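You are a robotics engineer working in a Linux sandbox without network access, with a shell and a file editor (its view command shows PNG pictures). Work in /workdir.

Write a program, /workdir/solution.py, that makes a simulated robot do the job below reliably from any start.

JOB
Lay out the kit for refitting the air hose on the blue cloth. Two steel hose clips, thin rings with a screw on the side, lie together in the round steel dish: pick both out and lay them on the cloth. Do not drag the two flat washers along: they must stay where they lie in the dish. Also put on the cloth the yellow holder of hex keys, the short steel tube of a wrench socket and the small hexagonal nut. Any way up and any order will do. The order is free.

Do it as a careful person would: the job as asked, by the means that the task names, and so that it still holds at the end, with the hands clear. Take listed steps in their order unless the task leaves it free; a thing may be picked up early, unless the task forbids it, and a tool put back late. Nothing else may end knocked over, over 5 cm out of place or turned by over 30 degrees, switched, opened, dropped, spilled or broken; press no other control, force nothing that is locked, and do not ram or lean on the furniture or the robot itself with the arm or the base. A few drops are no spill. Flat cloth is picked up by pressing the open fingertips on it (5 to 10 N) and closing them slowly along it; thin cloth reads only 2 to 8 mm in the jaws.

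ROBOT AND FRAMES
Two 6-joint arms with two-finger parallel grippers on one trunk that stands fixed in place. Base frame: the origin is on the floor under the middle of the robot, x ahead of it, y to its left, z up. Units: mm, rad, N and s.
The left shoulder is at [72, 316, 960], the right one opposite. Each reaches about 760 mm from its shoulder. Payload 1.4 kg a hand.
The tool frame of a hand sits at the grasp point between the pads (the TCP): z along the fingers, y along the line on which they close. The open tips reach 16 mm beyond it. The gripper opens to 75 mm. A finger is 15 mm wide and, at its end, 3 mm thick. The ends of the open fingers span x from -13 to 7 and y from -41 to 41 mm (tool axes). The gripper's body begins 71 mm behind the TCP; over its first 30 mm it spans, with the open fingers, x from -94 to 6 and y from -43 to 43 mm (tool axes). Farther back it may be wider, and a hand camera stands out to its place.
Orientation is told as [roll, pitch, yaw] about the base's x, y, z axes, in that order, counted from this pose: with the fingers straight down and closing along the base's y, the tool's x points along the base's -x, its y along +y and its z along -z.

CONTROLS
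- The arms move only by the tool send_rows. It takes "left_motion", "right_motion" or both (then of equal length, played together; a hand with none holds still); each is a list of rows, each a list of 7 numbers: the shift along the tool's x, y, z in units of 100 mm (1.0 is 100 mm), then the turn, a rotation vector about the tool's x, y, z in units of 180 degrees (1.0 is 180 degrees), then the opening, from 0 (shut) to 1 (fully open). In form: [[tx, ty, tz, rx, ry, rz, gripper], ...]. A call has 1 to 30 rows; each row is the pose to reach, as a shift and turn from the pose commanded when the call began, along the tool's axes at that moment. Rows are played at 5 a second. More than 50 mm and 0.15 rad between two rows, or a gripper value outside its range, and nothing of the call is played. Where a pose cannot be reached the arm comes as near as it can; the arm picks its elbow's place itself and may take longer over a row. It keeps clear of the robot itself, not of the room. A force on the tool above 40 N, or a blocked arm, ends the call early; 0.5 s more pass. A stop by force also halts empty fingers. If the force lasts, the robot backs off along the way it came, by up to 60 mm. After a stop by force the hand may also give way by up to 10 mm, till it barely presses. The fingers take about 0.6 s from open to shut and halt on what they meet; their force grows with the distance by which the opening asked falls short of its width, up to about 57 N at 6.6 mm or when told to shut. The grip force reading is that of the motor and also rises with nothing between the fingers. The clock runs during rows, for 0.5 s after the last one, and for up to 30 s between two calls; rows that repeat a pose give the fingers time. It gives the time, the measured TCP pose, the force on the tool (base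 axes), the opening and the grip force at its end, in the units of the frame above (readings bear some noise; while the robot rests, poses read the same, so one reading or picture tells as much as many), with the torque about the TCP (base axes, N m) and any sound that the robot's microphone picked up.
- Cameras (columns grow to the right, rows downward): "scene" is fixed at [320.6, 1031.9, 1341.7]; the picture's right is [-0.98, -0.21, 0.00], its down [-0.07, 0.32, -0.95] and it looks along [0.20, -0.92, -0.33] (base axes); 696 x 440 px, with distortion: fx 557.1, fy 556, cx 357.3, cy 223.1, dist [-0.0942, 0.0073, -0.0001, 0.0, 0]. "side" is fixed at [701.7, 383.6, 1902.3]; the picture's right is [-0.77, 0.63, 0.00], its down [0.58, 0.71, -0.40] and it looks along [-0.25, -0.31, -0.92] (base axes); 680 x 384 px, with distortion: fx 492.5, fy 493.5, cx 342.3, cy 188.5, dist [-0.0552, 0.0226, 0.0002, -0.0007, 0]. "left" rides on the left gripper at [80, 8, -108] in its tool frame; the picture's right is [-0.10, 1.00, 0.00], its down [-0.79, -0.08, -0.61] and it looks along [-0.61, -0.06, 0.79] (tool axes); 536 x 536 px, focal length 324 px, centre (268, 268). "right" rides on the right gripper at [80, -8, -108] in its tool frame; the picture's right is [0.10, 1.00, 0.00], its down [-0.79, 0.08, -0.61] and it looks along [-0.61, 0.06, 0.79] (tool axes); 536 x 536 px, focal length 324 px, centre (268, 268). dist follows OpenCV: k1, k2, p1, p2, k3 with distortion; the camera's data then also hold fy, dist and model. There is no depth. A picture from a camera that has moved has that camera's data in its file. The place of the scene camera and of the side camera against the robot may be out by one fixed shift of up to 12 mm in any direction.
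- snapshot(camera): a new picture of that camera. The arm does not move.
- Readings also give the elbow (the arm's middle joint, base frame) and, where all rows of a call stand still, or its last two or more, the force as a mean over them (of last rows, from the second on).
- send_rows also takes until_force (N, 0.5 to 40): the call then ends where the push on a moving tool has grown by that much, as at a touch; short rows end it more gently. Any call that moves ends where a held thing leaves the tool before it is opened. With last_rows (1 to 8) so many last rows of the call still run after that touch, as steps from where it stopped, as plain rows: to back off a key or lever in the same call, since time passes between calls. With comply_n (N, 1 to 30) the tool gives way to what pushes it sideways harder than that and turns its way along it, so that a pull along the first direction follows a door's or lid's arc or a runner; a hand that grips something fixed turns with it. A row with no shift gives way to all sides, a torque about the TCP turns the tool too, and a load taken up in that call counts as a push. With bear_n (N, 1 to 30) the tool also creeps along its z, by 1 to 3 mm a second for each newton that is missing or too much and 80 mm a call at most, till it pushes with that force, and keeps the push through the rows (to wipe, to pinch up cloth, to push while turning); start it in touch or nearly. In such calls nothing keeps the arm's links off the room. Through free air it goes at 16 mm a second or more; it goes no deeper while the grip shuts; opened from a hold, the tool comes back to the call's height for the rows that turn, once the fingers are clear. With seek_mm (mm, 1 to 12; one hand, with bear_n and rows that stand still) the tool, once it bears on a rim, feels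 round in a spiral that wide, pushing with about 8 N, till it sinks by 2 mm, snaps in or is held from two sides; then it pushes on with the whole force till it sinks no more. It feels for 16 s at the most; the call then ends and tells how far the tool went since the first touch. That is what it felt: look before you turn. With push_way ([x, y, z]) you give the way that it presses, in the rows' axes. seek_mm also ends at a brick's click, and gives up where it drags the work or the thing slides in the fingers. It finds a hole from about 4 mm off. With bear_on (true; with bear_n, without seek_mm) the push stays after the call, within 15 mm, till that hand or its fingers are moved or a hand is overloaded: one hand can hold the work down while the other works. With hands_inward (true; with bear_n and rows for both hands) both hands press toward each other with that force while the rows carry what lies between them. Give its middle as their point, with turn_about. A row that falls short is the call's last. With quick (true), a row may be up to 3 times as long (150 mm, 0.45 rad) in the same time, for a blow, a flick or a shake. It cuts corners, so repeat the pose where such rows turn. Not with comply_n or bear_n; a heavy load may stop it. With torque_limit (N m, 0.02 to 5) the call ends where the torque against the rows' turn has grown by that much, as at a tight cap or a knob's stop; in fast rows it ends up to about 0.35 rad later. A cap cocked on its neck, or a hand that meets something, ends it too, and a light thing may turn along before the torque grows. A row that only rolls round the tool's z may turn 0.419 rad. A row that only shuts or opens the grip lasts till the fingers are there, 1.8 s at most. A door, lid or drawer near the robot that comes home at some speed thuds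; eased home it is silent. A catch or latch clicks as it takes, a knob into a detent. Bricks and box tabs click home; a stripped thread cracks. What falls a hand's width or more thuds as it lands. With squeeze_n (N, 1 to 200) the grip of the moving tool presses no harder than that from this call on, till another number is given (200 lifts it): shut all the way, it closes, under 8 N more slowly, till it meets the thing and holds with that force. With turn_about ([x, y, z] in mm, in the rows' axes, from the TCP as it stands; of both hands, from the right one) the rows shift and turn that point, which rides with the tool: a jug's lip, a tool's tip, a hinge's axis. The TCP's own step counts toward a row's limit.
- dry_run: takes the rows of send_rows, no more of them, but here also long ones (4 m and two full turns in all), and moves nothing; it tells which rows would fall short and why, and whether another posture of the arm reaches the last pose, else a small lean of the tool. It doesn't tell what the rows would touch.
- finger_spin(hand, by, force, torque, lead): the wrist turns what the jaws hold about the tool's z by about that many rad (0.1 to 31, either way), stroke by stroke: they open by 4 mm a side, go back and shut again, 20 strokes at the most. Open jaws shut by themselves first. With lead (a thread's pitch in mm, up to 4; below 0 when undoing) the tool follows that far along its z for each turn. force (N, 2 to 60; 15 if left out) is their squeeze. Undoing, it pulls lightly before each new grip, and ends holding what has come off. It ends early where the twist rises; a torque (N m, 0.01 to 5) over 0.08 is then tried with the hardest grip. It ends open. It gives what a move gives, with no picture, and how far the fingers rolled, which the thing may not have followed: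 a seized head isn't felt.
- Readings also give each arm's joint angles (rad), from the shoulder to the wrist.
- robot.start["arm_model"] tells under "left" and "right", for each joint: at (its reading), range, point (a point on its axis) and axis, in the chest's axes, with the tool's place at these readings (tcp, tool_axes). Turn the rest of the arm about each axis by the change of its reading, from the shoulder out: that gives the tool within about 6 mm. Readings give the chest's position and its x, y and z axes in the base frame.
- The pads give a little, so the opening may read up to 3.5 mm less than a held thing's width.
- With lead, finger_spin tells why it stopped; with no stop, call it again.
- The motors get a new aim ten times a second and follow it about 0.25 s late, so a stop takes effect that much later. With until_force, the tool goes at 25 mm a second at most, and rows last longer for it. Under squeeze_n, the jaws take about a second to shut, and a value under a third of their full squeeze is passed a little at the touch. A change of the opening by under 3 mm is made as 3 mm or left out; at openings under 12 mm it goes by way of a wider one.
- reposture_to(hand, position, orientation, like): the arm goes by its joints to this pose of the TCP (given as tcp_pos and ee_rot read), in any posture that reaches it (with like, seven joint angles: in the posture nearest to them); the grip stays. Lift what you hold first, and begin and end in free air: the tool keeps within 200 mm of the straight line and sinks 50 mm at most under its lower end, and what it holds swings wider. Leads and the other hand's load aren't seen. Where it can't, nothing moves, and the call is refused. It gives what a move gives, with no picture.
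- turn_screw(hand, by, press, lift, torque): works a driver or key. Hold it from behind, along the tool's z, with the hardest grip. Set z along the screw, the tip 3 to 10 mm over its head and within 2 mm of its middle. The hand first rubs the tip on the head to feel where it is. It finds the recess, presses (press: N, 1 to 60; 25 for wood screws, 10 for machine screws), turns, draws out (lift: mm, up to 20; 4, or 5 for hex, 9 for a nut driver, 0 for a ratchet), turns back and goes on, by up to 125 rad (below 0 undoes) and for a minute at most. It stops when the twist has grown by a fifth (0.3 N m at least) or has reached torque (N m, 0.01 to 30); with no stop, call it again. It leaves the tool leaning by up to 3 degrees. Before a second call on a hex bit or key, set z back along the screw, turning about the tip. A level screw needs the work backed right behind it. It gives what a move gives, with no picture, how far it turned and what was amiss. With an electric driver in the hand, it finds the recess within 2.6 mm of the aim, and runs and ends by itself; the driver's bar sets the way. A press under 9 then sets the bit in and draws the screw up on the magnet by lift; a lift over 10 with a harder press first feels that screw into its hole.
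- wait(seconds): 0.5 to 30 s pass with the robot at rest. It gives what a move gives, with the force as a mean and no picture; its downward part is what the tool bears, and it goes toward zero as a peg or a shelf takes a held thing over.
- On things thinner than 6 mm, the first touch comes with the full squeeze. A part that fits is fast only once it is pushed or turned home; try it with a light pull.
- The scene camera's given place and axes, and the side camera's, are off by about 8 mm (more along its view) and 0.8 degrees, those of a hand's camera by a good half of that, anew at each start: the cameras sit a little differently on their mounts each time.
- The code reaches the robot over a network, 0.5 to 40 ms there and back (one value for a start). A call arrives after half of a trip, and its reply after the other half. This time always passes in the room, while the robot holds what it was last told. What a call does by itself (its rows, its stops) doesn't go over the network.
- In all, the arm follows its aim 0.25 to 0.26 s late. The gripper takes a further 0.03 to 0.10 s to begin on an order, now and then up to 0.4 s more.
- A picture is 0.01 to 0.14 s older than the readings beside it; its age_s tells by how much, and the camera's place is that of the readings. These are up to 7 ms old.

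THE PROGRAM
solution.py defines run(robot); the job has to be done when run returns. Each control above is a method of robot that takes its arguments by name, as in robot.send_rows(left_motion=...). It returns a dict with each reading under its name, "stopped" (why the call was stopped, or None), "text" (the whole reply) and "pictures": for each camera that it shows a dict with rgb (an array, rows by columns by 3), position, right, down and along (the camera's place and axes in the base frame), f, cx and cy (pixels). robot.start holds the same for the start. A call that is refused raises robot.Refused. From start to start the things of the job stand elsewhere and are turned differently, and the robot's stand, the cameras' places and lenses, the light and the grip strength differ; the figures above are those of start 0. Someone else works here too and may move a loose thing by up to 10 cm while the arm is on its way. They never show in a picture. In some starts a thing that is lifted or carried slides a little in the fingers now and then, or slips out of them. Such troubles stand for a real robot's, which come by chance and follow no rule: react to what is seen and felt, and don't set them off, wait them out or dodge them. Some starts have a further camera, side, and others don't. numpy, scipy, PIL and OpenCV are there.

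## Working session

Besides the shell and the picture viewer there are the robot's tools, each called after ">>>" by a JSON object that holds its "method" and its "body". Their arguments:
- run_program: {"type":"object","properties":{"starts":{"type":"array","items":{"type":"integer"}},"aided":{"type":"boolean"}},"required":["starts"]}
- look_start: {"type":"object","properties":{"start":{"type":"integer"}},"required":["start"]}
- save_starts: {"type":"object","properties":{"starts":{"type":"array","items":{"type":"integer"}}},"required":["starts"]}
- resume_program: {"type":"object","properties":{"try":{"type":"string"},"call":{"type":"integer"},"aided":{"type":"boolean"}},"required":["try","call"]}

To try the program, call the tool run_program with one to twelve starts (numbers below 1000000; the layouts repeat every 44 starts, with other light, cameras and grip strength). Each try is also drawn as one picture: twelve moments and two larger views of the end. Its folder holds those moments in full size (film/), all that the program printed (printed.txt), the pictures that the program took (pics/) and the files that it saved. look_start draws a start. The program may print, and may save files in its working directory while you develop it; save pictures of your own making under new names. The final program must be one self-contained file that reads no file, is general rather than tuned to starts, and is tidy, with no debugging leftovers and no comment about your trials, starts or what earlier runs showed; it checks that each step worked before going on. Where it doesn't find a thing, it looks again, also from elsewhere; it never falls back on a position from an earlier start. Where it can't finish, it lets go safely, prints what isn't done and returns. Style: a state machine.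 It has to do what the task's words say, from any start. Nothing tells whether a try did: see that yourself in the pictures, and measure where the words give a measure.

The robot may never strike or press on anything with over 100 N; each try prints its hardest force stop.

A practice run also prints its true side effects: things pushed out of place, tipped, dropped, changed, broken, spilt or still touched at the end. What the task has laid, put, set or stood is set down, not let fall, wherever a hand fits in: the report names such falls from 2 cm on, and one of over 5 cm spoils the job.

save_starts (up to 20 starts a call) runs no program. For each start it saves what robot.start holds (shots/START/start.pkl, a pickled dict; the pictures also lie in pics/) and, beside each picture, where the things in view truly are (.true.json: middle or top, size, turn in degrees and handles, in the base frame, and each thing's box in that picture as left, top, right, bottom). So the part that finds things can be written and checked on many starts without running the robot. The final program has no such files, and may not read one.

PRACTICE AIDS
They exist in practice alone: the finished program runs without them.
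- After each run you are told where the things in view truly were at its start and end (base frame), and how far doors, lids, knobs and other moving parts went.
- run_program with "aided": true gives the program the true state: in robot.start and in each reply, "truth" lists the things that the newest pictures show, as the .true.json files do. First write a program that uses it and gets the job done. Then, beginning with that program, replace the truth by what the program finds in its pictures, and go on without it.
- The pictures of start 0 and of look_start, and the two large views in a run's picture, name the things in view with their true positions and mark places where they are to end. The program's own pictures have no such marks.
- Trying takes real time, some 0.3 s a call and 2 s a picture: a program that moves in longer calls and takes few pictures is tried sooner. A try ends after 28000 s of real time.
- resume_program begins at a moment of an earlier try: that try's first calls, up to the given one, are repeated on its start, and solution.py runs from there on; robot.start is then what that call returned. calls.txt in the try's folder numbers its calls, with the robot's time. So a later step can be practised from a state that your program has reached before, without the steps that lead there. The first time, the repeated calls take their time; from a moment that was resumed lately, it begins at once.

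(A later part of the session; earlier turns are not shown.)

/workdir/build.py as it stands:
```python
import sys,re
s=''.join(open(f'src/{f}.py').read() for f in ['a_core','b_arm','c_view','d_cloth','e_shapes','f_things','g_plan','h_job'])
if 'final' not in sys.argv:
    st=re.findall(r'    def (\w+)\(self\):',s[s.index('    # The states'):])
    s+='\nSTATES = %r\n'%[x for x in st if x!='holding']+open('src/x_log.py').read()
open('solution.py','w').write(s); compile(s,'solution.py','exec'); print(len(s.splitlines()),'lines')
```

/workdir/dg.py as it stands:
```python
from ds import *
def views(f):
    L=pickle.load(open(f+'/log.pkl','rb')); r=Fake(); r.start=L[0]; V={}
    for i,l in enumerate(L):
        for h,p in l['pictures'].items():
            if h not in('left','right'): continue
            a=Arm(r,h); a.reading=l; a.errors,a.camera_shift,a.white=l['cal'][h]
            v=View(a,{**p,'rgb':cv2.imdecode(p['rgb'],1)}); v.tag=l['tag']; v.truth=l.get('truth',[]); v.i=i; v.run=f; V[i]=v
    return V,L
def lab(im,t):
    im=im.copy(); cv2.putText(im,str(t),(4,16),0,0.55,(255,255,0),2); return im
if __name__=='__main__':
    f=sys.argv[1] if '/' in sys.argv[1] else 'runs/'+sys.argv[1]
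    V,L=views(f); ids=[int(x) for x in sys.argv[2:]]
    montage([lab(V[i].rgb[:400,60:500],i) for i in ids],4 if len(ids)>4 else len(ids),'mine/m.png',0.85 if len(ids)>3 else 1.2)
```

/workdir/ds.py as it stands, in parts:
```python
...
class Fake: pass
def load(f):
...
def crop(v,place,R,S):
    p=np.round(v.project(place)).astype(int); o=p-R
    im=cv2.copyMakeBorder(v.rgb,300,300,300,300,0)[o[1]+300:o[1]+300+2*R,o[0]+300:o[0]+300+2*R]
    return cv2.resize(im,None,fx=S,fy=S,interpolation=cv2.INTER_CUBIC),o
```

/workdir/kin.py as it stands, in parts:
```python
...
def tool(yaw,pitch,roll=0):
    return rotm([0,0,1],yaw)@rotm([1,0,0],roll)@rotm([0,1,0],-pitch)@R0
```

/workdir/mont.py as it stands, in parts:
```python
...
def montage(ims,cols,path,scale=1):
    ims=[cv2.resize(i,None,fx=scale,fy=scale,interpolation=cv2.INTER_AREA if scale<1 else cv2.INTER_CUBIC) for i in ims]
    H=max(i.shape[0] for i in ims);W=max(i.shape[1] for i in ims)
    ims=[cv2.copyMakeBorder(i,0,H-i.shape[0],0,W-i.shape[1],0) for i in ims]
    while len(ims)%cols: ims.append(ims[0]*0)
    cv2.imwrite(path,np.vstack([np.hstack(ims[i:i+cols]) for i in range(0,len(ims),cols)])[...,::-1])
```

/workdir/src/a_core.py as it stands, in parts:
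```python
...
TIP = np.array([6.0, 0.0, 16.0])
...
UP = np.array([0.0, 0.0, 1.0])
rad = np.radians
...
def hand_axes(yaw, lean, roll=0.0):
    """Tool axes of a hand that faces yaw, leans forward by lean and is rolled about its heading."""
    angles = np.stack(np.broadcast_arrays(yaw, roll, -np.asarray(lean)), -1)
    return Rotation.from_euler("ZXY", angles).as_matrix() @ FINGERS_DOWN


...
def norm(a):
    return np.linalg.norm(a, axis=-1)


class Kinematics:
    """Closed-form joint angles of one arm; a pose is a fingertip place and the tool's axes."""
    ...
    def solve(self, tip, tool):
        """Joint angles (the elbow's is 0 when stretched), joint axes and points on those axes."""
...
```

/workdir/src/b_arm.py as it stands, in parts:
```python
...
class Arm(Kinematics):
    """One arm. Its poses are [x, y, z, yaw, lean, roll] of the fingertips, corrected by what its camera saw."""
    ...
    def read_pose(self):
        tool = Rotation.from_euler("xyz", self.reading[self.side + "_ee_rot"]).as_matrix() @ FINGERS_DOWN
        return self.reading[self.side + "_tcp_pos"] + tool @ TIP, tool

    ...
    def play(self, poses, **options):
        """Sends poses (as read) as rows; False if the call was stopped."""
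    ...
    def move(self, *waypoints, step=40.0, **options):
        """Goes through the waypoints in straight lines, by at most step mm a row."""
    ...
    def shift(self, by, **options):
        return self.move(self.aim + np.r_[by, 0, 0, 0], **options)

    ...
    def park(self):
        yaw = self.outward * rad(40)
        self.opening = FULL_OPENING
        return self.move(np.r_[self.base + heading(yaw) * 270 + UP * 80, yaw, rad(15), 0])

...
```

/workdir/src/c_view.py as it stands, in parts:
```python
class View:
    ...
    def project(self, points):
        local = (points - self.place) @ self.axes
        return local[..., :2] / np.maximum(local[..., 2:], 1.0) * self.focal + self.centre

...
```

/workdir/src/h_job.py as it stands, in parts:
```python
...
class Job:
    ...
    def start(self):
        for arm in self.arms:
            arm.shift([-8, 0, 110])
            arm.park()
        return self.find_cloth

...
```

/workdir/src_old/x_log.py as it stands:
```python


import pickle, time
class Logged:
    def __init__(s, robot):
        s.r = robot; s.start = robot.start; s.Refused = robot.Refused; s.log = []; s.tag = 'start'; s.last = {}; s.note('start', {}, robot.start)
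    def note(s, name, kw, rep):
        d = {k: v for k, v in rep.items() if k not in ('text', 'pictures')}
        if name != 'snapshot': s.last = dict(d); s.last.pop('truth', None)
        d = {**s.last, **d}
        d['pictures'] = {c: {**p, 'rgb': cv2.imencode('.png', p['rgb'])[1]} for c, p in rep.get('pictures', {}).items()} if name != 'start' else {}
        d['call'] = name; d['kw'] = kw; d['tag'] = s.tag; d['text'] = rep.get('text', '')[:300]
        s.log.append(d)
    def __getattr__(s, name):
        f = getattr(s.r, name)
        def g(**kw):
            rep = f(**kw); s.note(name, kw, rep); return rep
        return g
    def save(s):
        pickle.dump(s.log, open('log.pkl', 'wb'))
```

View /workdir/mine/m.png

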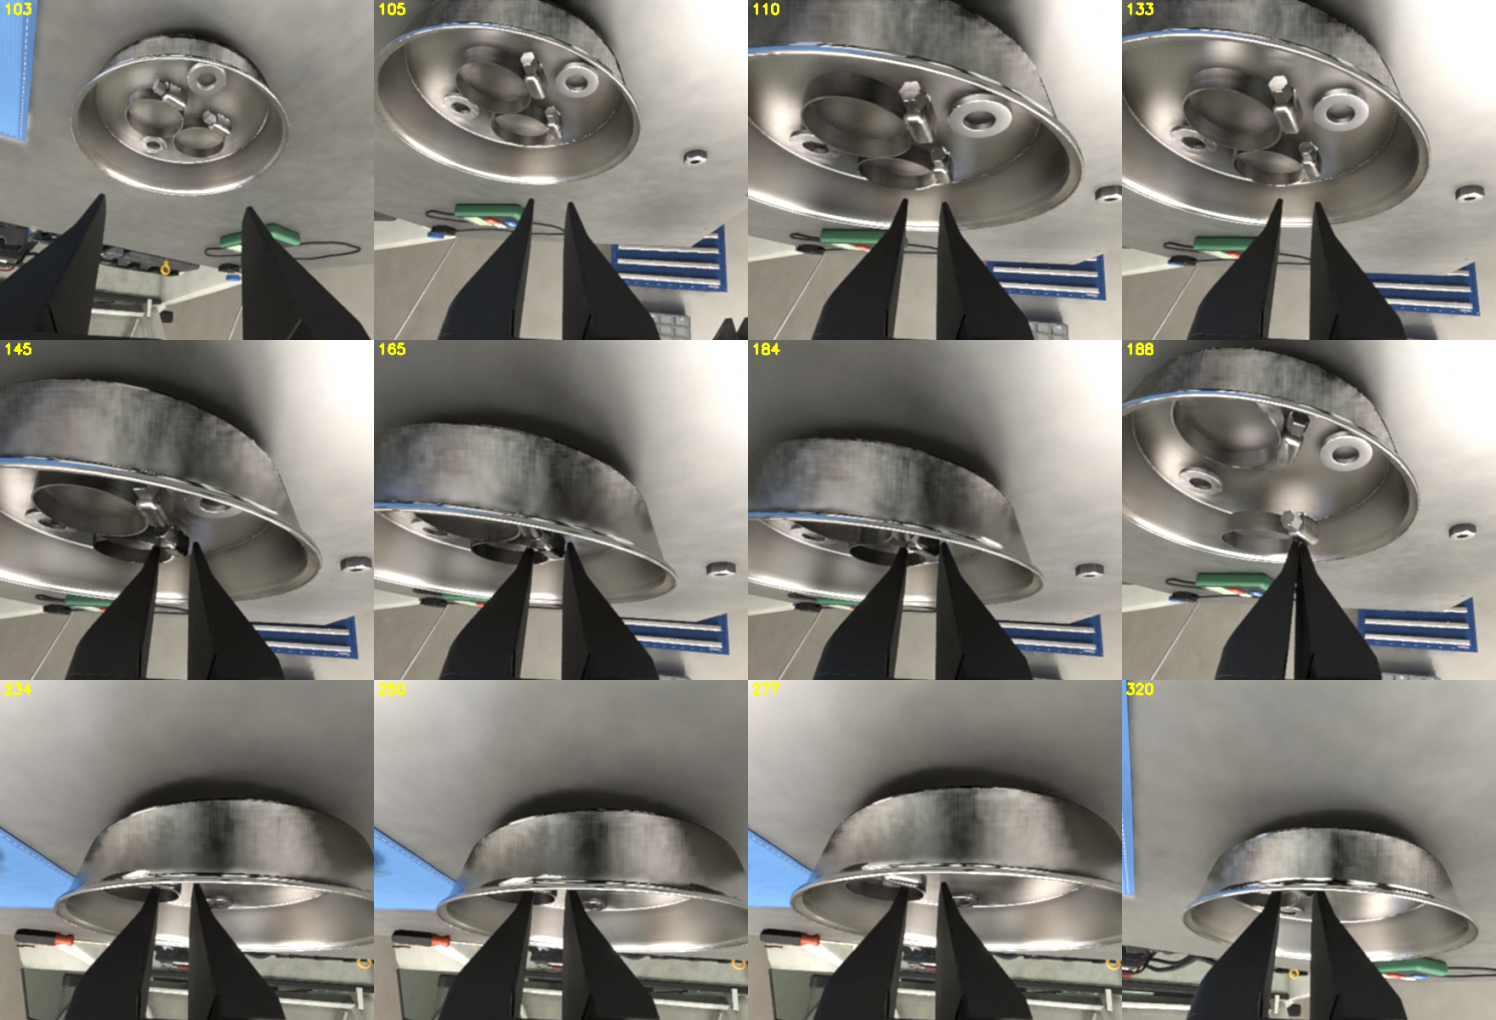

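```bash
cd /workdir && cat > dz.py <<'E'
from dg import *
L=pickle.load(open('runs/'+sys.argv[1]+'/log.pkl','rb'))
for i in range(int(sys.argv[2]),int(sys.argv[3])+1):
    l=L[i]
    if 'pose' in l: print(i,l['tag'][:8],'pose',l['pose'][:3],np.degrees(l['pose'][3:]),'aim-pose',(l['aim']-l['pose'])[:3],np.degrees((l['aim']-l['pose'])[3:]),'F',np.array(l[l['side']+'_contact_force']),'w',l[l['side']+'_grip_width'],l['stopped'] or '')
    else: print(i,l['call'])
E
python3 dz.py 010_start0 381 420; python3 dz.py 010_start2 338 398; python3 dg.py 010_start2 471 421 438; cp mine/m.png mine/m1.png; python3 - <<'E'
import os; os.chdir('/workdir')
import sys; sys.path.insert(0,'.')
from dg import *
ims=[]
for f,ids in(('runs/010_start0',(399,442,264,350)),('runs/010_start2',(421,438,72,372))):
    V,L=views(f)
    for i in ids:
        v=V[i]; im,o=crop(v,v.tip,62,3)
        for s in(-1,1):
            p=v.project(v.tip+v.tool@[0,s*(v.width/2+1.45),0]); cv2.circle(im,tuple(np.round((p-o+.5)*3-.5).astype(int)),2,(255,0,0),-1)
        ims.append(lab(im,i))
montage(ims,4,'mine/m.png')
E
```

```text
381 snapshot
382 approach pose [375.6 164.5 972.6] [-20.1  33.4  -0.1] aim-pose [-0.3 -0.1  0.4] [0.1 0.6 0.1] F [ 4.9 -2.3  1.9] w 44.0 
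383 snapshot
384 approach pose [404.6 152.6 932.7] [-19.9  34.3  -0.3] aim-pose [ 0.2  0.7 -6.2] [-0.1 -0.3  0.3] F [-1.  -0.2  1.3] w 44.0 
385 approach pose [405.2 153.7 925.4] [-19.8  34.1  -0.2] aim-pose [ 0.   0.4 -5.5] [-0.2 -0.1  0.2] F [-0.3 -0.6  2.3] w 44.0 
386 snapshot
387 descend pose [404.5 154.  918.2] [-19.8  34.2  -0.2] aim-pose [ 0.5  0.8 -5.3] [-0.2 -0.2  0.2] F [-0.9  0.1  1.9] w 44.0 
388 descend pose [405.5 154.2 910.6] [-19.6  34.2  -0.2] aim-pose [-0.3  1.2 -4.7] [-0.4 -0.2  0.2] F [-0.6 -1.   2.3] w 44.0 
389 descend pose [405.  154.6 904.2] [-19.6  34.2  -0.2] aim-pose [-0.2  1.1 -5.3] [-0.4 -0.2  0.2] F [-0.4 -0.9  2.2] w 44.0 
390 descend pose [404.8 154.7 897.7] [-19.6  34.2  -0.2] aim-pose [-0.1  1.2 -5.8] [-0.4 -0.2  0.2] F [-0.3  0.1  2.3] w 44.0 
391 descend pose [405.7 155.7 893.9] [-19.6  34.3  -0.2] aim-pose [-1.   0.3 -5. ] [-0.4 -0.3  0.2] F [-1.4 -1.1  2.8] w 44.0 
392 descend pose [405.3 155.3 891. ] [-19.6  34.2  -0.2] aim-pose [-1.1  0.2 -5.1] [-0.4 -0.2  0.2] F [0.4 0.3 2.5] w 44.0 
393 descend pose [405.  155.3 887.7] [-19.6  34.2  -0.2] aim-pose [-1.1 -0.  -4.8] [-0.4 -0.2  0.2] F [-0.1 -0.6  2.6] w 44.0 
394 descend pose [404.6 155.4 885.2] [-19.6  34.2  -0.2] aim-pose [-0.8 -0.4 -5.3] [-0.4 -0.2  0.2] F [-0.1  0.3  2.8] w 44.0 
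395 descend pose [404.4 154.9 885.1] [-19.8  34.3  -0.2] aim-pose [-0.5 -0.1 -8.2] [-0.2 -0.3  0.2] F [-0.8  0.6  5.6] w 43.8 
396 descend pose [404.4 154.2 884.8] [-19.9  34.3  -0.2] aim-pose [ -0.5   0.6 -10.9] [-0.1 -0.3  0.2] F [-0.9  2.   9.9] w 43.8 
397 descend pose [404.4 154.3 884.7] [-19.9  34.3  -0.2] aim-pose [ -0.5   0.5 -13.8] [-0.1 -0.3  0.2] F [-1.2  1.2 10.1] w 43.8 
398 descend pose [404.3 154.3 885.2] [-19.9  34.3  -0.2] aim-pose [-0.4  0.5 -5.8] [-0.1 -0.3  0.2] F [-1.7  2.2  3.5] w 43.8 
399 snapshot
400 grip pose [404.8 152.9 885.1] [-19.9  34.5  -0.2] aim-pose [-0.8  1.8 -5.7] [-0.1 -0.5  0.2] F [-0.5  0.3  2.5] w 16.2 
401 lift pose [400.  155.7 902.4] [-19.9  32.9  -0. ] aim-pose [ 4.  -1.   5.1] [-0.1  1.1  0. ] F [ 0.2 -0.6 -4. ] w 16.2 
402 lift pose [406.4 152.6 915.8] [-20.   33.5  -0.1] aim-pose [ 2.4 -0.6  2.4] [-0.   0.5  0.1] F [-1.8  0.8 -1.4] w 16.2 
403 carry pose [407.9 152.3 916.3] [-19.8  33.9  -0.1] aim-pose [-0.7  0.1 -0.9] [-0.1  0.6 -0.1] F [ 2.  -1.5  1.2] w 16.2 
404 carry pose [403.4 154.3 909.9] [-19.9  33.2  -0.1] aim-pose [ 0.7 -1.3  2.4] [-0.   1.3 -0.1] F [ 2.5 -1.4  0.3] w 16.2 
405 carry pose [614.6 163.6 917.1] [-13.8  34.5   0.1] aim-pose [ 2.3  0.8 -4.9] [ 0.1 -0.5 -0.1] F [-11.5   3.4  -2.6] w 16.2 
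406 carry pose [615.7 164.2 909.2] [-13.8  34.    0.1] aim-pose [ 3.5  1.  -4.2] [ 0.1  0.  -0.1] F [-10.7   1.5  -1.4] w 16.2 
407 set_down pose [618.4 164.3 904.7] [-13.6  34.2   0.1] aim-pose [ 1.5  1.  -6.7] [-0.1 -0.2 -0.1] F [-6.1  2.1  0.2] w 16.2 
408 set_down pose [616.7 165.1 894.1] [-13.6  33.7   0.1] aim-pose [ 2.4  0.3 -3.1] [-0.1  0.3 -0.1] F [ 1.9 -1.4  1.2] w 16.2 
409 set_down pose [618.4 164.4 893.7] [-13.6  34.1   0.1] aim-pose [ 0.9  0.6 -5.7] [-0.1 -0.1 -0.1] F [ 0.9 -0.1  2.2] w 16.2 
410 set_down pose [618.7 164.7 891.2] [-13.6  34.1   0.1] aim-pose [ 0.6  0.3 -6.2] [-0.1 -0.1 -0.1] F [ 2.2 -0.1  2.4] w 16.2 
411 set_down pose [617.3 164.5 886.2] [-13.6  34.    0.1] aim-pose [ 0.8  0.3 -4.2] [-0.1  0.  -0.1] F [ 1.8 -2.   1. ] w 16.2 
412 set_down pose [620.2 163.8 885.3] [-13.6  34.8   0.1] aim-pose [-2.3  0.9 -6.3] [-0.1 -0.8 -0.1] F [ 8.1 -2.6  3.7] w 16.2 
413 set_down pose [622.5 163.4 884.9] [-13.6  35.2   0.1] aim-pose [-4.5  1.3 -8.8] [-0.1 -1.2 -0.1] F [ 4.5 -1.9  3.5] w 16.2 
414 set_down pose [625.6 162.8 885. ] [-13.5  36.    0.1] aim-pose [ -7.6   1.9 -11.9] [-0.2 -2.  -0.1] F [ 7.3 -1.8  4.2] w 16.2 
415 set_down pose [623.6 163.6 885.3] [-13.6  35.6   0. ] aim-pose [-5.6  1.1 -4.5] [-0.1 -1.6 -0. ] F [-0.8 -0.7 -0.6] w 16.2 
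416 let_go pose [622.8 164.  885.3] [-13.6  35.3  -0. ] aim-pose [-4.8  0.8 -4.5] [-0.1 -1.3  0. ] F [-2.6  0.1 -0.5] w 44.2 
417 let_go pose [619.  164.7 930.9] [-13.6  34.9   0.1] aim-pose [-1.1  0.1 -8.1] [-0.1 -0.9 -0.1] F [-6.3  1.6 -1.7] w 44.2 
418 let_go pose [621.3 164.4 923.1] [-13.6  34.4   0.1] aim-pose [ 0.4 -0.3 -3.9] [-0.1 -0.4 -0.1] F [-8.6  1.6 -2. ] w 44.2 
419 let_go pose [623.4 164.  929.2] [-13.5  34.6   0.1] aim-pose [-0.2 -0.3 -5.9] [-0.2 -0.6 -0.1] F [-8.5  1.5 -1.9] w 44.2 
420 let_go pose [595.2 170.7 966.8] [-13.6  34.    0.1] aim-pose [-1.9  0.2  2.1] [-0.1  0.  -0.1] F [ 4.9 -2.6 -0.2] w 44.2 
338 snapshot
339 approach pose [516.  -22.4 984. ] [ 0.2 38.   0.6] aim-pose [-0.1  1.2 -4.5] [-0.2 -0.  -0.6] F [-8.7 -8.5 -5. ] w 17.6 
340 approach pose [516.6 -22.1 973. ] [ 0.2 37.9  0.4] aim-pose [ 0.8 -0.4 -4.6] [-0.2  0.1 -0.4] F [1.4 2.3 1.9] w 17.6 
341 snapshot
342 approach pose [547.4 -25.4 927. ] [-0.3 37.6  0.1] aim-pose [ 3.5  2.1 -2.1] [ 0.3  0.4 -0.1] F [-4.3 -1.8 -0.7] w 17.6 
343 approach pose [553.4 -21.3 933.3] [-0.2 38.4  0.7] aim-pose [ 0.2  0.5 -5.8] [ 0.2 -0.4 -0.7] F [-9.6 -7.8 -4. ] w 17.6 
344 approach pose [549.5 -23.5 919.6] [-0.1 37.3 -0.1] aim-pose [0.9 1.  4.1] [0.1 0.7 0.1] F [3.7 3.1 0.8] w 17.6 
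345 approach pose [550.1 -23.1 931. ] [-0.3 37.6  0.1] aim-pose [0.9 1.2 2.7] [ 0.3  0.4 -0.1] F [-8.4 -5.9 -2.8] w 17.6 
346 snapshot
347 descend pose [552.4 -22.6 930.7] [-0.3 38.1  0.4] aim-pose [-0.1  0.4 -4. ] [ 0.3 -0.1 -0.4] F [4.1 3.9 1.9] w 17.6 
348 descend pose [551.3 -22.5 921.3] [-0.3 37.7  0.1] aim-pose [ 0.9  0.3 -1.6] [ 0.3  0.3 -0.1] F [2.9 2.9 1.1] w 17.6 
349 descend pose [552.  -22.6 913.8] [-0.3 37.8  0.2] aim-pose [ 0.8 -0.4 -1.1] [ 0.3  0.2 -0.2] F [8.6 6.4 2.5] w 17.6 
350 descend pose [552.3 -22.8 910.3] [-0.3 37.7  0.1] aim-pose [ 0.6 -0.9 -0.6] [ 0.3  0.3 -0.1] F [2.7 2.9 2.3] w 17.6 
351 descend pose [552.1 -23.  908.2] [-0.3 37.7  0.1] aim-pose [ 0.8 -1.2 -1.5] [ 0.3  0.3 -0.1] F [3.1 2.8 1.4] w 17.6 
352 descend pose [552.2 -24.7 902.7] [-0.3 37.5  0. ] aim-pose [0.8 0.1 1. ] [ 0.3  0.5 -0. ] F [3.2 3.9 1.1] w 17.6 
353 descend pose [551.9 -23.7 901.1] [-0.3 37.6  0.1] aim-pose [ 1.  -0.4 -0.4] [ 0.3  0.4 -0.1] F [6.4 5.2 3.4] w 17.6 
354 descend pose [553.2 -23.7 900.6] [-0.3 37.9  0.1] aim-pose [-0.  -0.4 -2.8] [ 0.3  0.1 -0.1] F [3.6 2.9 3. ] w 17.4 
355 descend pose [553.6 -23.5 900.3] [-0.2 38.1  0.2] aim-pose [-0.5 -0.5 -5.6] [ 0.2 -0.  -0.2] F [4.9 2.8 7.3] w 17.4 
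356 descend pose [553.9 -23.  900.4] [-0.1 38.2  0.4] aim-pose [-0.8 -1.  -8.7] [ 0.1 -0.2 -0.4] F [5.3 4.6 3.6] w 17.4 
357 descend pose [553.8 -23.3 900.9] [-0.1 38.2  0.4] aim-pose [-0.7 -0.7 -0.8] [ 0.1 -0.2 -0.4] F [-1.1 -0.9 -1.4] w 17.6 
358 snapshot
359 descend pose [552.4 -24.6 915.3] [-0.1 37.9  0.2] aim-pose [0.7 0.6 0.8] [ 0.1  0.1 -0.2] F [-7.2 -4.4 -3.5] w 17.6 
360 descend pose [548.4 -26.  909.9] [-0.  37.1 -0.3] aim-pose [-0.9  1.7  7.9] [0.  0.9 0.3] F [9.6 6.7 1.3] w 17.6 
361 descend pose [545.5 -25.4 912.6] [-0.  36.7 -0.6] aim-pose [ 0.4  2.3 12.1] [0.  1.3 0.6] F [ 1.7 -0.2 -2. ] w 17.6 
362 descend pose [547.7 -24.2 922. ] [-0.  37.3 -0.2] aim-pose [-0.5  1.7  7.1] [0.  0.7 0.2] F [-2.4 -3.1 -2.1] w 17.6 
363 descend pose [546.6 -24.8 917.6] [-0.  37.1 -0.4] aim-pose [-0.3  1.7  6.4] [0.  0.9 0.4] F [8.8 7.2 2.4] w 17.6 
364 descend pose [545.9 -25.5 909.5] [ 0.  36.9 -0.5] aim-pose [0.5 2.4 7.5] [-0.   1.1  0.5] F [6.9 5.5 1.1] w 17.6 
365 descend pose [546.9 -24.6 909.1] [ 0.  37.  -0.3] aim-pose [0.1 1.8 4.9] [-0.   1.   0.3] F [5.1 2.4 0.4] w 17.6 
366 descend pose [546.6 -24.8 905.4] [ 0.  37.  -0.3] aim-pose [0.4 2.  5.7] [-0.   1.   0.3] F [5.8 3.6 0.4] w 17.6 
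367 descend pose [547.7 -24.9 903.2] [-0.1 37.2 -0.3] aim-pose [-0.5  2.2  4.9] [0.1 0.8 0.3] F [9.9 7.1 1.7] w 17.6 
368 descend pose [547.8 -23.9 902.2] [-0.  37.5 -0.1] aim-pose [-1.2  1.3  2.8] [0.  0.5 0.1] F [5.4 4.8 1.1] w 17.6 
369 descend pose [548.8 -24.  901.4] [-0.1 37.8  0.1] aim-pose [-2.2  1.3  0.7] [ 0.1  0.2 -0. ] F [8.6 6.1 3.2] w 17.6 
370 descend pose [548.6 -23.6 901.3] [-0.1 37.9  0.1] aim-pose [-2.   0.9 -2.2] [ 0.1  0.1 -0.1] F [7.4 5.9 3. ] w 17.4 
371 descend pose [546.8 -24.7 901.5] [-0.  37.6 -0.1] aim-pose [-0.2  2.1  4.7] [0.  0.4 0.1] F [ 0.  -0.6 -1.6] w 17.6 
372 snapshot
373 grip pose [546.5 -24.3 904.8] [ 0.  37.5 -0.2] aim-pose [0.1 1.6 1.5] [0.  0.5 0.2] F [-2.6 -2.2  0.2] w 3.4 
374 lift pose [547.5 -24.7 938. ] [ 0.  38.   0.1] aim-pose [-0.9  2.  -3.8] [-0.   0.  -0.1] F [-5.4 -3.3 -2.5] w 3.4 
375 lift pose [546.  -23.4 934.1] [-0.  37.7  0. ] aim-pose [-0.4  1.2 -5.1] [0.  0.3 0. ] F [1.8 0.6 1.5] w 3.4 
376 snapshot
377 carry pose [546.2 -24.6 952.6] [-0.1 37.7  0.1] aim-pose [-0.   1.5 -5. ] [ 0.1 -0.2 -0.2] F [-7.2 -5.2 -2.6] w 3.4 
378 carry pose [ 602.7 -143.1  911.3] [30.7 38.1 -0. ] aim-pose [ 1.  -0.5 -3. ] [ 0.3 -0.1 -0. ] F [-9.3 -1.7 -2. ] w 3.4 
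379 carry pose [ 603.6 -143.6  913.5] [30.8 38.   0.1] aim-pose [ 1.2 -0.4 -3.3] [ 0.3  0.  -0.1] F [-1.8  0.  -1.1] w 3.3 
380 set_down pose [ 604.8 -143.1  911.3] [30.7 38.1  0. ] aim-pose [ 0.1 -1.  -8.1] [ 0.3 -0.1 -0. ] F [0.8 0.9 2.1] w 3.3 
381 set_down pose [ 602.9 -143.6  901.6] [30.7 37.7  0.1] aim-pose [ 1.9 -0.4 -5.4] [ 0.4  0.3 -0.1] F [-0.2  0.7  1.4] w 3.3 
382 set_down pose [ 604.5 -144.4  896.4] [30.7 38.   0.1] aim-pose [ 0.8  0.4 -7.2] [ 0.4  0.  -0.1] F [-5.7 -0.7  0.9] w 3.3 
383 set_down pose [ 604.3 -143.6  894.1] [30.7 38.   0. ] aim-pose [ 0.5  0.1 -7.9] [ 0.3 -0.  -0. ] F [0.5 1.2 1.2] w 3.3 
384 set_down pose [ 603.2 -143.6  889.5] [30.8 37.8  0.1] aim-pose [ 1.3  0.1 -6.3] [ 0.3  0.2 -0.1] F [0.8 0.1 1.8] w 3.3 
385 set_down pose [ 604.3 -143.6  887.6] [30.8 38.   0.1] aim-pose [ 0.5  0.2 -7.4] [ 0.3  0.1 -0.1] F [-0.1  0.7  1.5] w 3.3 
386 set_down pose [ 605.6 -143.2  885.9] [30.8 38.4 -0. ] aim-pose [-1.2 -0.2 -8.7] [ 0.3 -0.3  0. ] F [-0.1  0.4  2. ] w 3.3 
387 set_down pose [ 609.6 -141.8  886.5] [30.8 39.4 -0.3] aim-pose [ -6.3  -1.9 -12.2] [ 0.2 -1.4  0.3] F [4.9 1.3 3. ] w 3.3 
388 set_down pose [ 612.9 -141.7  885.8] [30.7 40.2 -0.6] aim-pose [ -9.7  -1.9 -14.6] [ 0.3 -2.2  0.6] F [4.1 0.6 3.5] w 3.4 
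389 set_down pose [ 613.2 -141.4  885.7] [30.7 40.4 -0.6] aim-pose [ -9.9  -2.2 -17.4] [ 0.4 -2.3  0.6] F [3.2 1.4 5.2] w 3.4 
390 set_down pose [ 612.8 -142.2  886.2] [30.6 40.2 -0.6] aim-pose [-9.4 -1.4 -9.2] [ 0.4 -2.2  0.6] F [-1.2 -0.9  0.8] w 3.4 
391 let_go pose [ 612.2 -142.1  885.7] [30.7 40.1 -0.6] aim-pose [-8.9 -1.5 -8.7] [ 0.3 -2.1  0.6] F [-0.2  0.6  1.1] w 17.2 
392 let_go pose [ 602.7 -144.6  911.5] [30.8 37.3  0.3] aim-pose [0.6 1.  7.5] [ 0.2  0.7 -0.3] F [-1.8 -1.  -2.2] w 17.4 
393 let_go pose [ 614.6 -141.8  944.3] [30.8 39.  -0.3] aim-pose [-1.7  0.7 -9.1] [ 0.2 -1.   0.3] F [-10.7  -2.9  -2.5] w 17.4 
394 let_go pose [ 608.5 -143.2  917. ] [30.9 37.2  0.4] aim-pose [2.  1.8 1.7] [ 0.2  0.9 -0.4] F [4.7 0.2 1. ] w 17.4 
395 let_go pose [ 614.8 -142.1  936. ] [30.9 38.8 -0.1] aim-pose [-0.7  1.8 -6.6] [ 0.2 -0.7  0.1] F [-9.  -1.5 -1.3] w 17.4 
396 let_go pose [ 610.5 -142.8  919.3] [30.9 37.3  0.3] aim-pose [1.1 2.5 1.7] [ 0.1  0.7 -0.3] F [ 2.7 -0.3  0.4] w 17.4 
397 let_go pose [ 613.7 -141.5  933.8] [30.9 38.4 -0.1] aim-pose [-0.4  1.9 -4.4] [ 0.1 -0.3  0.1] F [-8.1 -1.5 -2.9] w 17.4 
398 let_go pose [ 587.  -155.9  969. ] [30.9 37.8  0.2] aim-pose [-2.7 -1.2  3.7] [ 0.1  0.3 -0.3] F [2.7 1.1 0.6] w 17.4 
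```

View /workdir/mine/m.png

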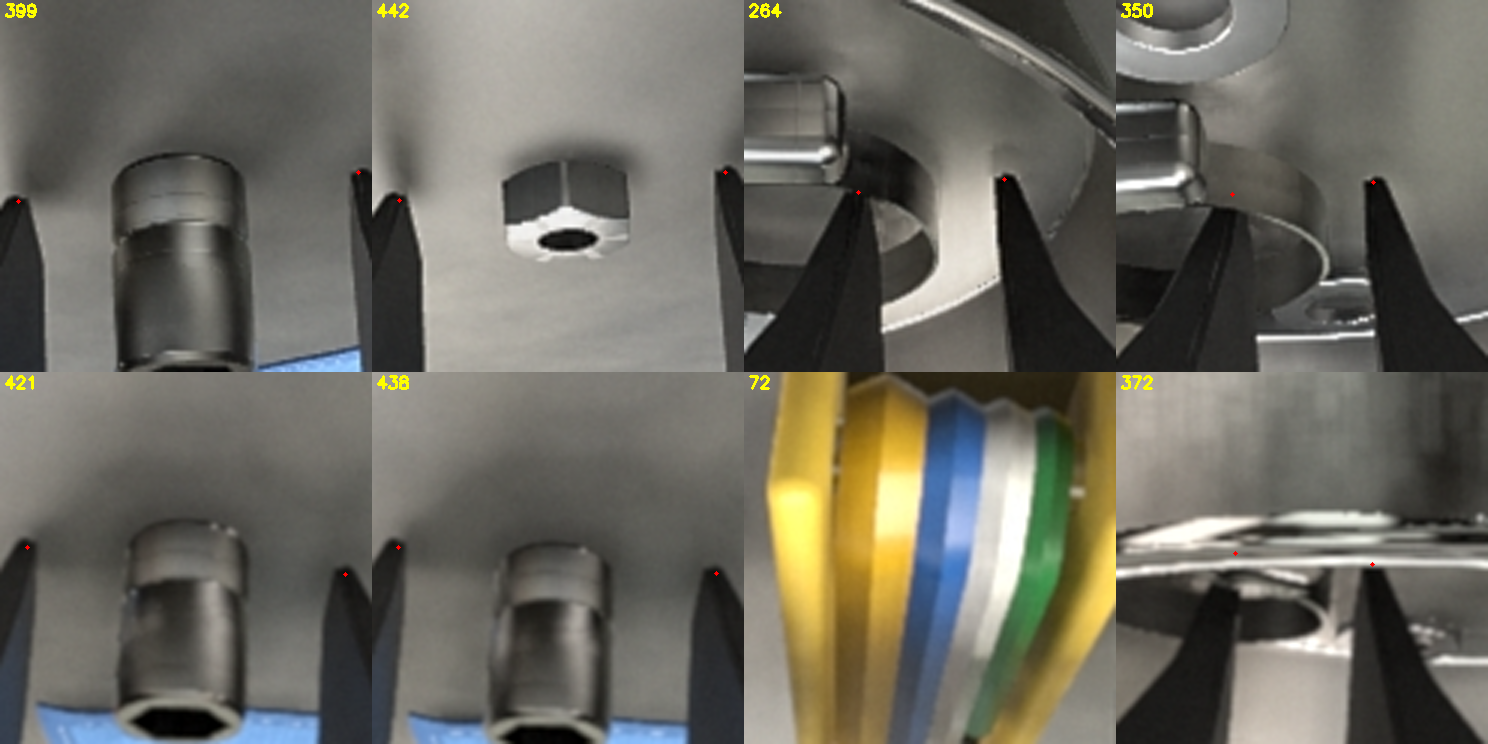

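View /workdir/mine/m1.png

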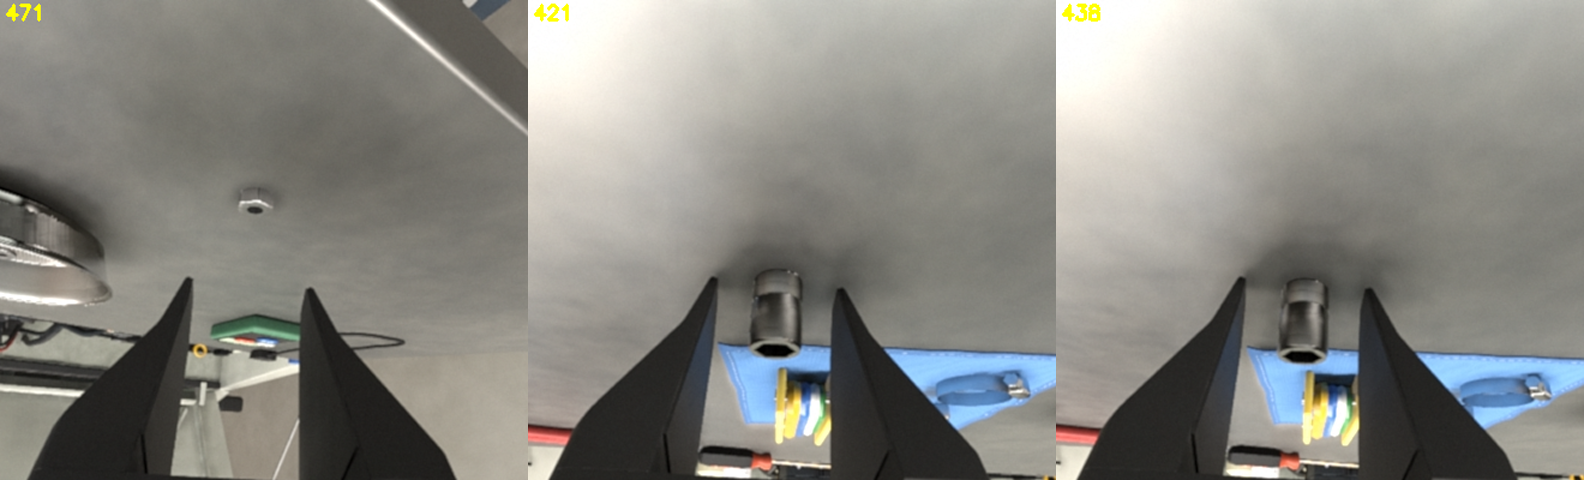

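```bash
cd /workdir && cat > exp6.py <<'E'

def run(robot):
    out=[]
    A=[Arm(robot,h) for h in('left','right')]
    for a in A: a.shift([-8,0,110]); a.park()
    a=A[1]
    for P in (np.r_[590,-250,970,0,rad(32),0], np.r_[420,-250,970,0,rad(22),0]):
        a.move(P); a.play([a.command]*5)
        for d in (16,40):
          for prof in ([1],[.5,1],[.25,.5,.75,1],[.1,.35,.65,.9,1],[.3,.6,.8,.9,.96,1],list(np.linspace(0,1,11)[1:])):
            s=f'{d} {len(prof)}:'
            for sg in (1,-1):
                t,R=a.command; a.play([(t+UP*sg*d*k,R) for k in prof]); z=[(a.read_pose()[0]-a.command[0])[[0,2]]]
                for _ in range(2): a.play([a.command]); z.append((a.read_pose()[0]-a.command[0])[[0,2]])
                s+=(' up ' if sg>0 else '  | down ')+' '.join(f'({x:.1f},{y:.1f})' for x,y in z)
            out.append(s)
    open('out.txt','w').write('\n'.join(out)+'\n')
E
cat src/a_core.py src/b_arm.py exp6.py > solution.py
```

```text
(no output)
```

>>> {"method": "run_program", "body": {"starts": [2,24], "aided": true}}

```text
start 2: the program ran to its end; ended at 157 s after 152 calls; force stops 0; side effects: none; picture: runs/011_start2/film.png
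truly, at the start (base frame, mm): hose clip middle [550.0, -20.0, 900.0], turned -90.0 degrees; shop cloth middle [600.0, -200.0, 881.0], its own corners [[491.0, -112.0, 881.0], [513.0, -309.0, 881.0], [710.0, -289.0, 883.0], [689.0, -90.0, 881.0]], 100% lying open; hose clip middle [550.0, 22.0, 900.0], turned -90.0 degrees; nut middle [424.0, 115.0, 884.0], turned -96.0 degrees; socket middle [453.0, -283.0, 894.0], turned 36.0 degrees; hex key set middle [438.0, -468.0, 894.0], turned 10.0 degrees; washer middle [590.0, 0.0, 895.0], turned -90.0 degrees; washer middle [510.0, -10.0, 895.0], turned -90.0 degrees; steel parts dish middle [550.0, 0.0, 901.0], turned -90.0 degrees; data key middle [681.0, 300.0, 907.0], slid to -0.0 (shut 0.0, open 2.0); erase key middle [711.0, 283.0, 907.0], slid to -0.0 (shut 0.0, open 2.0); fault code reader middle [723.0, 300.0, 891.0], turned -90.0 degrees
truly, at the end (base frame, mm): hose clip middle [550.0, -20.0, 900.0], turned -90.0 degrees; shop cloth middle [600.0, -200.0, 881.0], its own corners [[491.0, -112.0, 881.0], [513.0, -309.0, 881.0], [710.0, -289.0, 883.0], [689.0, -90.0, 881.0]], 100% lying open; hose clip middle [550.0, 22.0, 900.0], turned -90.0 degrees; nut middle [424.0, 115.0, 884.0], turned -96.0 degrees; socket middle [453.0, -283.0, 894.0], turned 36.0 degrees; hex key set middle [438.0, -468.0, 894.0], turned 10.0 degrees; washer middle [590.0, 0.0, 895.0], turned -90.0 degrees; washer middle [510.0, -10.0, 895.0], turned -90.0 degrees; steel parts dish middle [550.0, 0.0, 901.0], turned -90.0 degrees; cross-head screwdriver middle [642.0, -568.0, 893.0], turned -82.0 degrees
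truly, parts that move: data key slides from 0 (shut) to 2 (open) mm: -0 at the start, -0 to -0 on the way, -0 at the end; erase key slides from 0 (shut) to 2 (open) mm: -0 at the start, -0 to -0 on the way, -0 at the end

start 24: the program ran to its end; ended at 156 s after 152 calls; force stops 1, the hardest at 40 N; side effects: none; picture: runs/011_start24/film.png
truly, at the start (base frame, mm): hose clip middle [550.0, -20.0, 900.0], turned -90.0 degrees; shop cloth middle [600.0, -200.0, 881.0], its own corners [[491.0, -112.0, 881.0], [513.0, -309.0, 881.0], [710.0, -289.0, 883.0], [689.0, -90.0, 881.0]], 100% lying open; hose clip middle [550.0, 22.0, 900.0], turned -90.0 degrees; nut middle [516.0, 110.0, 884.0], turned -137.0 degrees; socket middle [392.0, -66.0, 894.0], turned 21.0 degrees; hex key set middle [574.0, -435.0, 894.0], turned -79.0 degrees; washer middle [590.0, 0.0, 895.0], turned -90.0 degrees; washer middle [510.0, -10.0, 895.0], turned -90.0 degrees; steel parts dish middle [550.0, 0.0, 901.0], turned -90.0 degrees; data key middle [681.0, 300.0, 907.0], slid to -0.0 (shut 0.0, open 2.0); erase key middle [711.0, 283.0, 907.0], slid to -0.0 (shut 0.0, open 2.0); read key middle [711.0, 317.0, 907.0], slid to -0.0 (shut 0.0, open 2.0); fault code reader middle [723.0, 300.0, 891.0], turned -90.0 degrees
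truly, at the end (base frame, mm): hose clip middle [550.0, -20.0, 900.0], turned -90.0 degrees; shop cloth middle [600.0, -200.0, 881.0], its own corners [[491.0, -112.0, 881.0], [513.0, -309.0, 881.0], [710.0, -289.0, 883.0], [689.0, -90.0, 881.0]], 100% lying open; hose clip middle [550.0, 22.0, 900.0], turned -90.0 degrees; nut middle [516.0, 110.0, 884.0], turned -137.0 degrees; socket middle [392.0, -66.0, 894.0], turned 21.0 degrees; hex key set middle [574.0, -435.0, 894.0], turned -79.0 degrees; washer middle [590.0, 0.0, 895.0], turned -90.0 degrees; washer middle [510.0, -10.0, 895.0], turned -90.0 degrees; steel parts dish middle [550.0, 0.0, 901.0], turned -90.0 degrees; cross-head screwdriver middle [642.0, -568.0, 893.0], turned -82.0 degrees
truly, parts that move: data key slides from 0 (shut) to 2 (open) mm: -0 at the start, -0 to -0 on the way, -0 at the end; erase key slides from 0 (shut) to 2 (open) mm: -0 at the start, -0 to -0 on the way, -0 at the end; read key slides from 0 (shut) to 2 (open) mm: -0 at the start, -0 to -0 on the way, -0 at the end
```

```bash
cd /workdir && cat runs/011_start2/out.txt; echo; cat runs/011_start24/out.txt; python3 build.py
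```

```text
16 1: up (1.1,6.3) (1.1,6.4) (1.1,6.4)  | down (-1.2,-9.3) (-1.3,-9.5) (-1.3,-9.4)
16 2: up (1.0,4.6) (1.1,4.7) (1.1,4.7)  | down (-1.6,-11.1) (-1.6,-11.1) (-1.6,-11.1)
16 4: up (0.1,5.0) (0.1,5.0) (0.1,5.0)  | down (-0.5,-7.5) (-0.6,-7.5) (-0.6,-7.5)
16 5: up (0.9,5.3) (0.9,5.3) (0.9,5.3)  | down (-0.4,-6.9) (-0.4,-6.9) (-0.5,-6.9)
16 6: up (0.2,3.6) (0.2,3.9) (0.2,3.9)  | down (-0.4,-6.8) (-0.4,-6.7) (-0.4,-6.7)
16 10: up (0.3,3.9) (0.3,3.8) (0.3,3.9)  | down (-0.7,-6.4) (-0.7,-6.1) (-0.7,-6.1)
40 1: up (3.3,10.2) (-0.4,3.3) (0.6,6.0)  | down (-2.6,-11.3) (-0.2,-5.3) (-0.4,-6.1)
40 2: up (2.2,7.1) (-0.8,6.5) (0.3,9.3)  | down (-2.1,-4.8) (-0.8,-5.2) (-0.8,-5.3)
40 4: up (1.5,3.0) (0.5,2.9) (0.5,3.0)  | down (0.5,-3.1) (-0.1,-4.2) (-0.1,-4.2)
40 5: up (-0.6,-0.0) (0.3,2.3) (0.4,2.4)  | down (1.5,-4.7) (-0.4,-6.2) (-0.4,-6.2)
40 6: up (0.3,3.6) (0.7,4.1) (0.7,4.1)  | down (0.9,-4.9) (0.8,-4.9) (0.8,-4.9)
40 10: up (0.0,5.0) (0.1,5.5) (0.2,5.5)  | down (-0.9,-7.4) (-1.0,-7.2) (-0.9,-7.1)
16 1: up (-0.4,-4.4) (-0.3,-4.4) (-0.3,-4.3)  | down (0.6,-1.2) (0.5,-1.4) (0.5,-1.4)
16 2: up (-0.3,-4.9) (-0.2,-4.8) (-0.2,-4.7)  | down (0.4,-1.2) (0.3,-1.9) (0.2,-1.9)
16 4: up (-0.0,-5.0) (-0.0,-4.9) (-0.0,-4.8)  | down (0.3,-0.9) (0.5,-1.0) (0.4,-1.0)
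16 5: up (-0.6,-5.1) (-0.6,-5.1) (-0.5,-5.0)  | down (0.2,-1.2) (0.0,-1.2) (0.0,-1.3)
16 6: up (0.4,-4.5) (0.4,-4.5) (0.4,-4.4)  | down (0.4,-0.7) (0.4,-0.7) (0.4,-0.7)
16 10: up (0.2,-3.9) (0.0,-3.8) (0.0,-3.8)  | down (1.1,0.4) (1.0,0.4) (1.0,0.4)
40 1: up (-0.4,-1.0) (-0.8,-0.7) (-0.7,-0.8)  | down (0.8,-0.5) (0.8,-0.7) (0.7,-0.7)
40 2: up (-0.6,0.1) (-0.5,0.1) (-0.5,0.1)  | down (1.2,-0.1) (-0.2,-1.6) (-0.2,-1.6)
40 4: up (-1.4,-1.3) (-1.3,-1.3) (-1.3,-1.3)  | down (0.2,-1.0) (0.1,-1.0) (0.1,-1.0)
40 5: up (-0.7,-0.6) (-0.5,-0.3) (-0.5,-0.3)  | down (0.9,0.4) (0.9,0.4) (0.9,0.4)
40 6: up (-0.6,0.0) (-0.5,0.3) (-0.5,0.4)  | down (0.7,-0.3) (0.7,-0.3) (0.7,-0.3)
40 10: up (-0.9,0.0) (-0.9,0.1) (-0.9,0.1)  | down (0.1,-1.4) (0.1,-1.4) (0.1,-1.4)

16 1: up (-2.0,1.7) (-1.4,3.2) (-1.3,3.3)  | down (-0.6,-7.9) (-0.8,-8.5) (-0.8,-8.5)
16 2: up (0.7,7.3) (0.8,7.2) (0.8,7.2)  | down (-0.3,-11.1) (-0.2,-11.2) (-0.3,-11.1)
16 4: up (-0.9,3.6) (-0.9,3.7) (-0.9,3.7)  | down (-1.1,-9.4) (-1.1,-9.4) (-1.2,-9.4)
16 5: up (1.0,5.9) (1.0,5.6) (1.0,5.6)  | down (-0.7,-8.5) (-0.8,-8.4) (-0.8,-8.4)
16 6: up (0.7,4.9) (0.7,5.0) (0.7,5.0)  | down (-0.5,-7.7) (-0.5,-7.7) (-0.5,-7.7)
16 10: up (-0.4,3.2) (-0.6,3.7) (-0.6,3.7)  | down (-0.4,-7.5) (-0.5,-7.8) (-0.5,-7.8)
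40 1: up (2.0,13.1) (4.1,12.4) (13.7,10.9)  | down (-1.1,-17.2) (-3.2,-19.7) (0.4,-10.8)
40 2: up (1.2,7.2) (-3.0,4.3) (-2.3,5.7)  | down (-1.7,-11.3) (0.3,-7.8) (0.2,-8.1)
40 4: up (1.2,7.7) (7.0,6.6) (7.1,7.1)  | down (-2.1,-12.9) (0.3,-8.7) (1.0,-7.8)
40 5: up (1.6,8.6) (14.6,11.5) (12.2,3.8)  | down (-2.6,-17.0) (-0.0,-7.8) (0.1,-7.6)
40 6: up (5.4,10.1) (8.5,10.4) (4.2,-0.7)  | down (-3.1,-11.5) (3.0,-0.2) (0.7,-3.7)
40 10: up (9.9,12.8) (9.2,2.7) (0.0,0.0)  | down (0.0,4.8) (-2.7,-0.1) (-2.7,-0.1)
16 1: up (-2.1,2.3) (-2.1,2.3) (-2.0,2.4)  | down (-1.4,4.1) (-1.5,4.0) (-1.5,4.0)
16 2: up (-3.2,0.4) (-3.1,0.5) (-3.1,0.5)  | down (-2.3,5.3) (-2.0,5.3) (-2.0,5.2)
16 4: up (-2.0,3.5) (-2.0,3.6) (-2.0,3.6)  | down (-1.2,6.9) (-1.3,6.9) (-1.3,6.8)
16 5: up (-2.6,3.0) (-2.5,3.1) (-2.5,3.2)  | down (-1.1,6.4) (-1.1,6.5) (-1.2,6.5)
16 6: up (-2.6,2.4) (-2.6,2.4) (-2.6,2.5)  | down (-1.0,7.3) (-1.1,7.3) (-1.1,7.2)
16 10: up (-2.7,3.5) (-2.7,3.5) (-2.7,3.6)  | down (-0.7,6.9) (-0.8,6.9) (-0.8,6.9)
40 1: up (-1.7,9.5) (-1.6,9.6) (-1.6,9.6)  | down (-0.2,7.7) (-0.2,7.5) (-0.2,7.5)
40 2: up (-4.0,5.6) (-4.0,5.7) (-4.0,5.7)  | down (-1.0,6.3) (-1.5,5.3) (-1.5,5.3)
40 4: up (-3.2,7.0) (-3.2,7.0) (-3.1,7.0)  | down (-2.0,3.8) (-2.1,3.7) (-2.1,3.7)
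40 5: up (-2.8,5.8) (-2.7,5.8) (-2.7,5.8)  | down (-1.3,7.3) (-1.3,7.3) (-1.3,7.2)
40 6: up (-3.4,4.7) (-3.4,5.1) (-3.4,5.2)  | down (-1.1,5.9) (-1.7,4.6) (-1.7,4.6)
40 10: up (-2.7,7.2) (-2.7,7.2) (-2.7,7.2)  | down (-1.2,6.6) (-1.3,6.5) (-1.3,6.5)
1292 lines
```

```bash
cd /workdir && cat > t27.py <<'E'
from dg import *
for s in (2,24):
    st=pickle.load(open(f'shots/{s}/start.pkl','rb')); k=Kinematics(st,'right')
    print(k.base,k.links,[np.degrees(k.solve(np.r_[590,-250,z],hand_axes(0,rad(32)))[0][2]).round() for z in (900,930,970,986,1010,1020)])
for f in sorted(glob.glob('runs/009_*')):
    L=pickle.load(open(f+'/log.pkl','rb')); r=Fake(); r.start=L[0]; a=Arm(r,'right'); o=[]
    for i,l in enumerate(L):
        if l['call']=='snapshot' and l['tag'].startswith('b'):
            a.reading=l; t,R=a.read_pose(); p=l['pictures']['right']
            o.append(f"{l['tag']}:{np.degrees(a.solve(t,R)[0][2]):.0f} d{norm(R.T@(p['position']-t)-(np.array([80,-8,-108])-TIP)):.1f}")
    print(f,o)
E
python3 t27.py; grep -n -i -B1 -A1 'stop\|force' runs/011_start24/calls.txt | head -20 | cut -c1-300
```

```text
[  59.8 -299.9  959.9] [264.  252.2  74. ] [np.float64(55.0), np.float64(48.0), np.float64(36.0), np.float64(30.0), np.float64(14.0), np.float64(0.0)]
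[  59.9 -300.2  960.1] [264.  252.2  74. ] [np.float64(55.0), np.float64(48.0), np.float64(36.0), np.float64(30.0), np.float64(14.0), np.float64(0.0)]
runs/009_start11 ['b80:81 d0.6', 'b60:61 d0.8', 'b50:52 d0.6', 'b42:44 d0.8', 'b36:38 d0.9', 'b30:32 d0.8', 'b24:26 d1.2', 'b18:21 d0.6', 'b80:80 d1.1', 'b60:60 d0.8', 'b50:51 d0.7', 'b42:43 d0.8', 'b36:37 d1.0', 'b30:31 d0.9', 'b24:24 d0.8', 'b18:18 d1.0']
runs/009_start2 ['b80:80 d0.9', 'b60:60 d0.7', 'b50:51 d1.1', 'b42:43 d0.8', 'b36:36 d0.6', 'b30:31 d0.7', 'b24:24 d0.9', 'b18:18 d0.9', 'b80:80 d0.9', 'b60:61 d1.0', 'b50:51 d0.6', 'b42:42 d0.8', 'b36:36 d0.8', 'b30:30 d0.8', 'b24:25 d0.7', 'b18:19 d1.2']
runs/009_start24 ['b80:80 d0.7', 'b60:61 d1.0', 'b50:51 d1.0', 'b42:44 d1.0', 'b36:37 d1.2', 'b30:33 d1.0', 'b24:27 d1.2', 'b18:21 d1.0', 'b80:80 d0.9', 'b60:62 d1.0', 'b50:51 d1.0', 'b42:43 d1.0', 'b36:37 d0.9', 'b30:32 d0.8', 'b24:26 d0.7', 'b18:21 d1.0']
```

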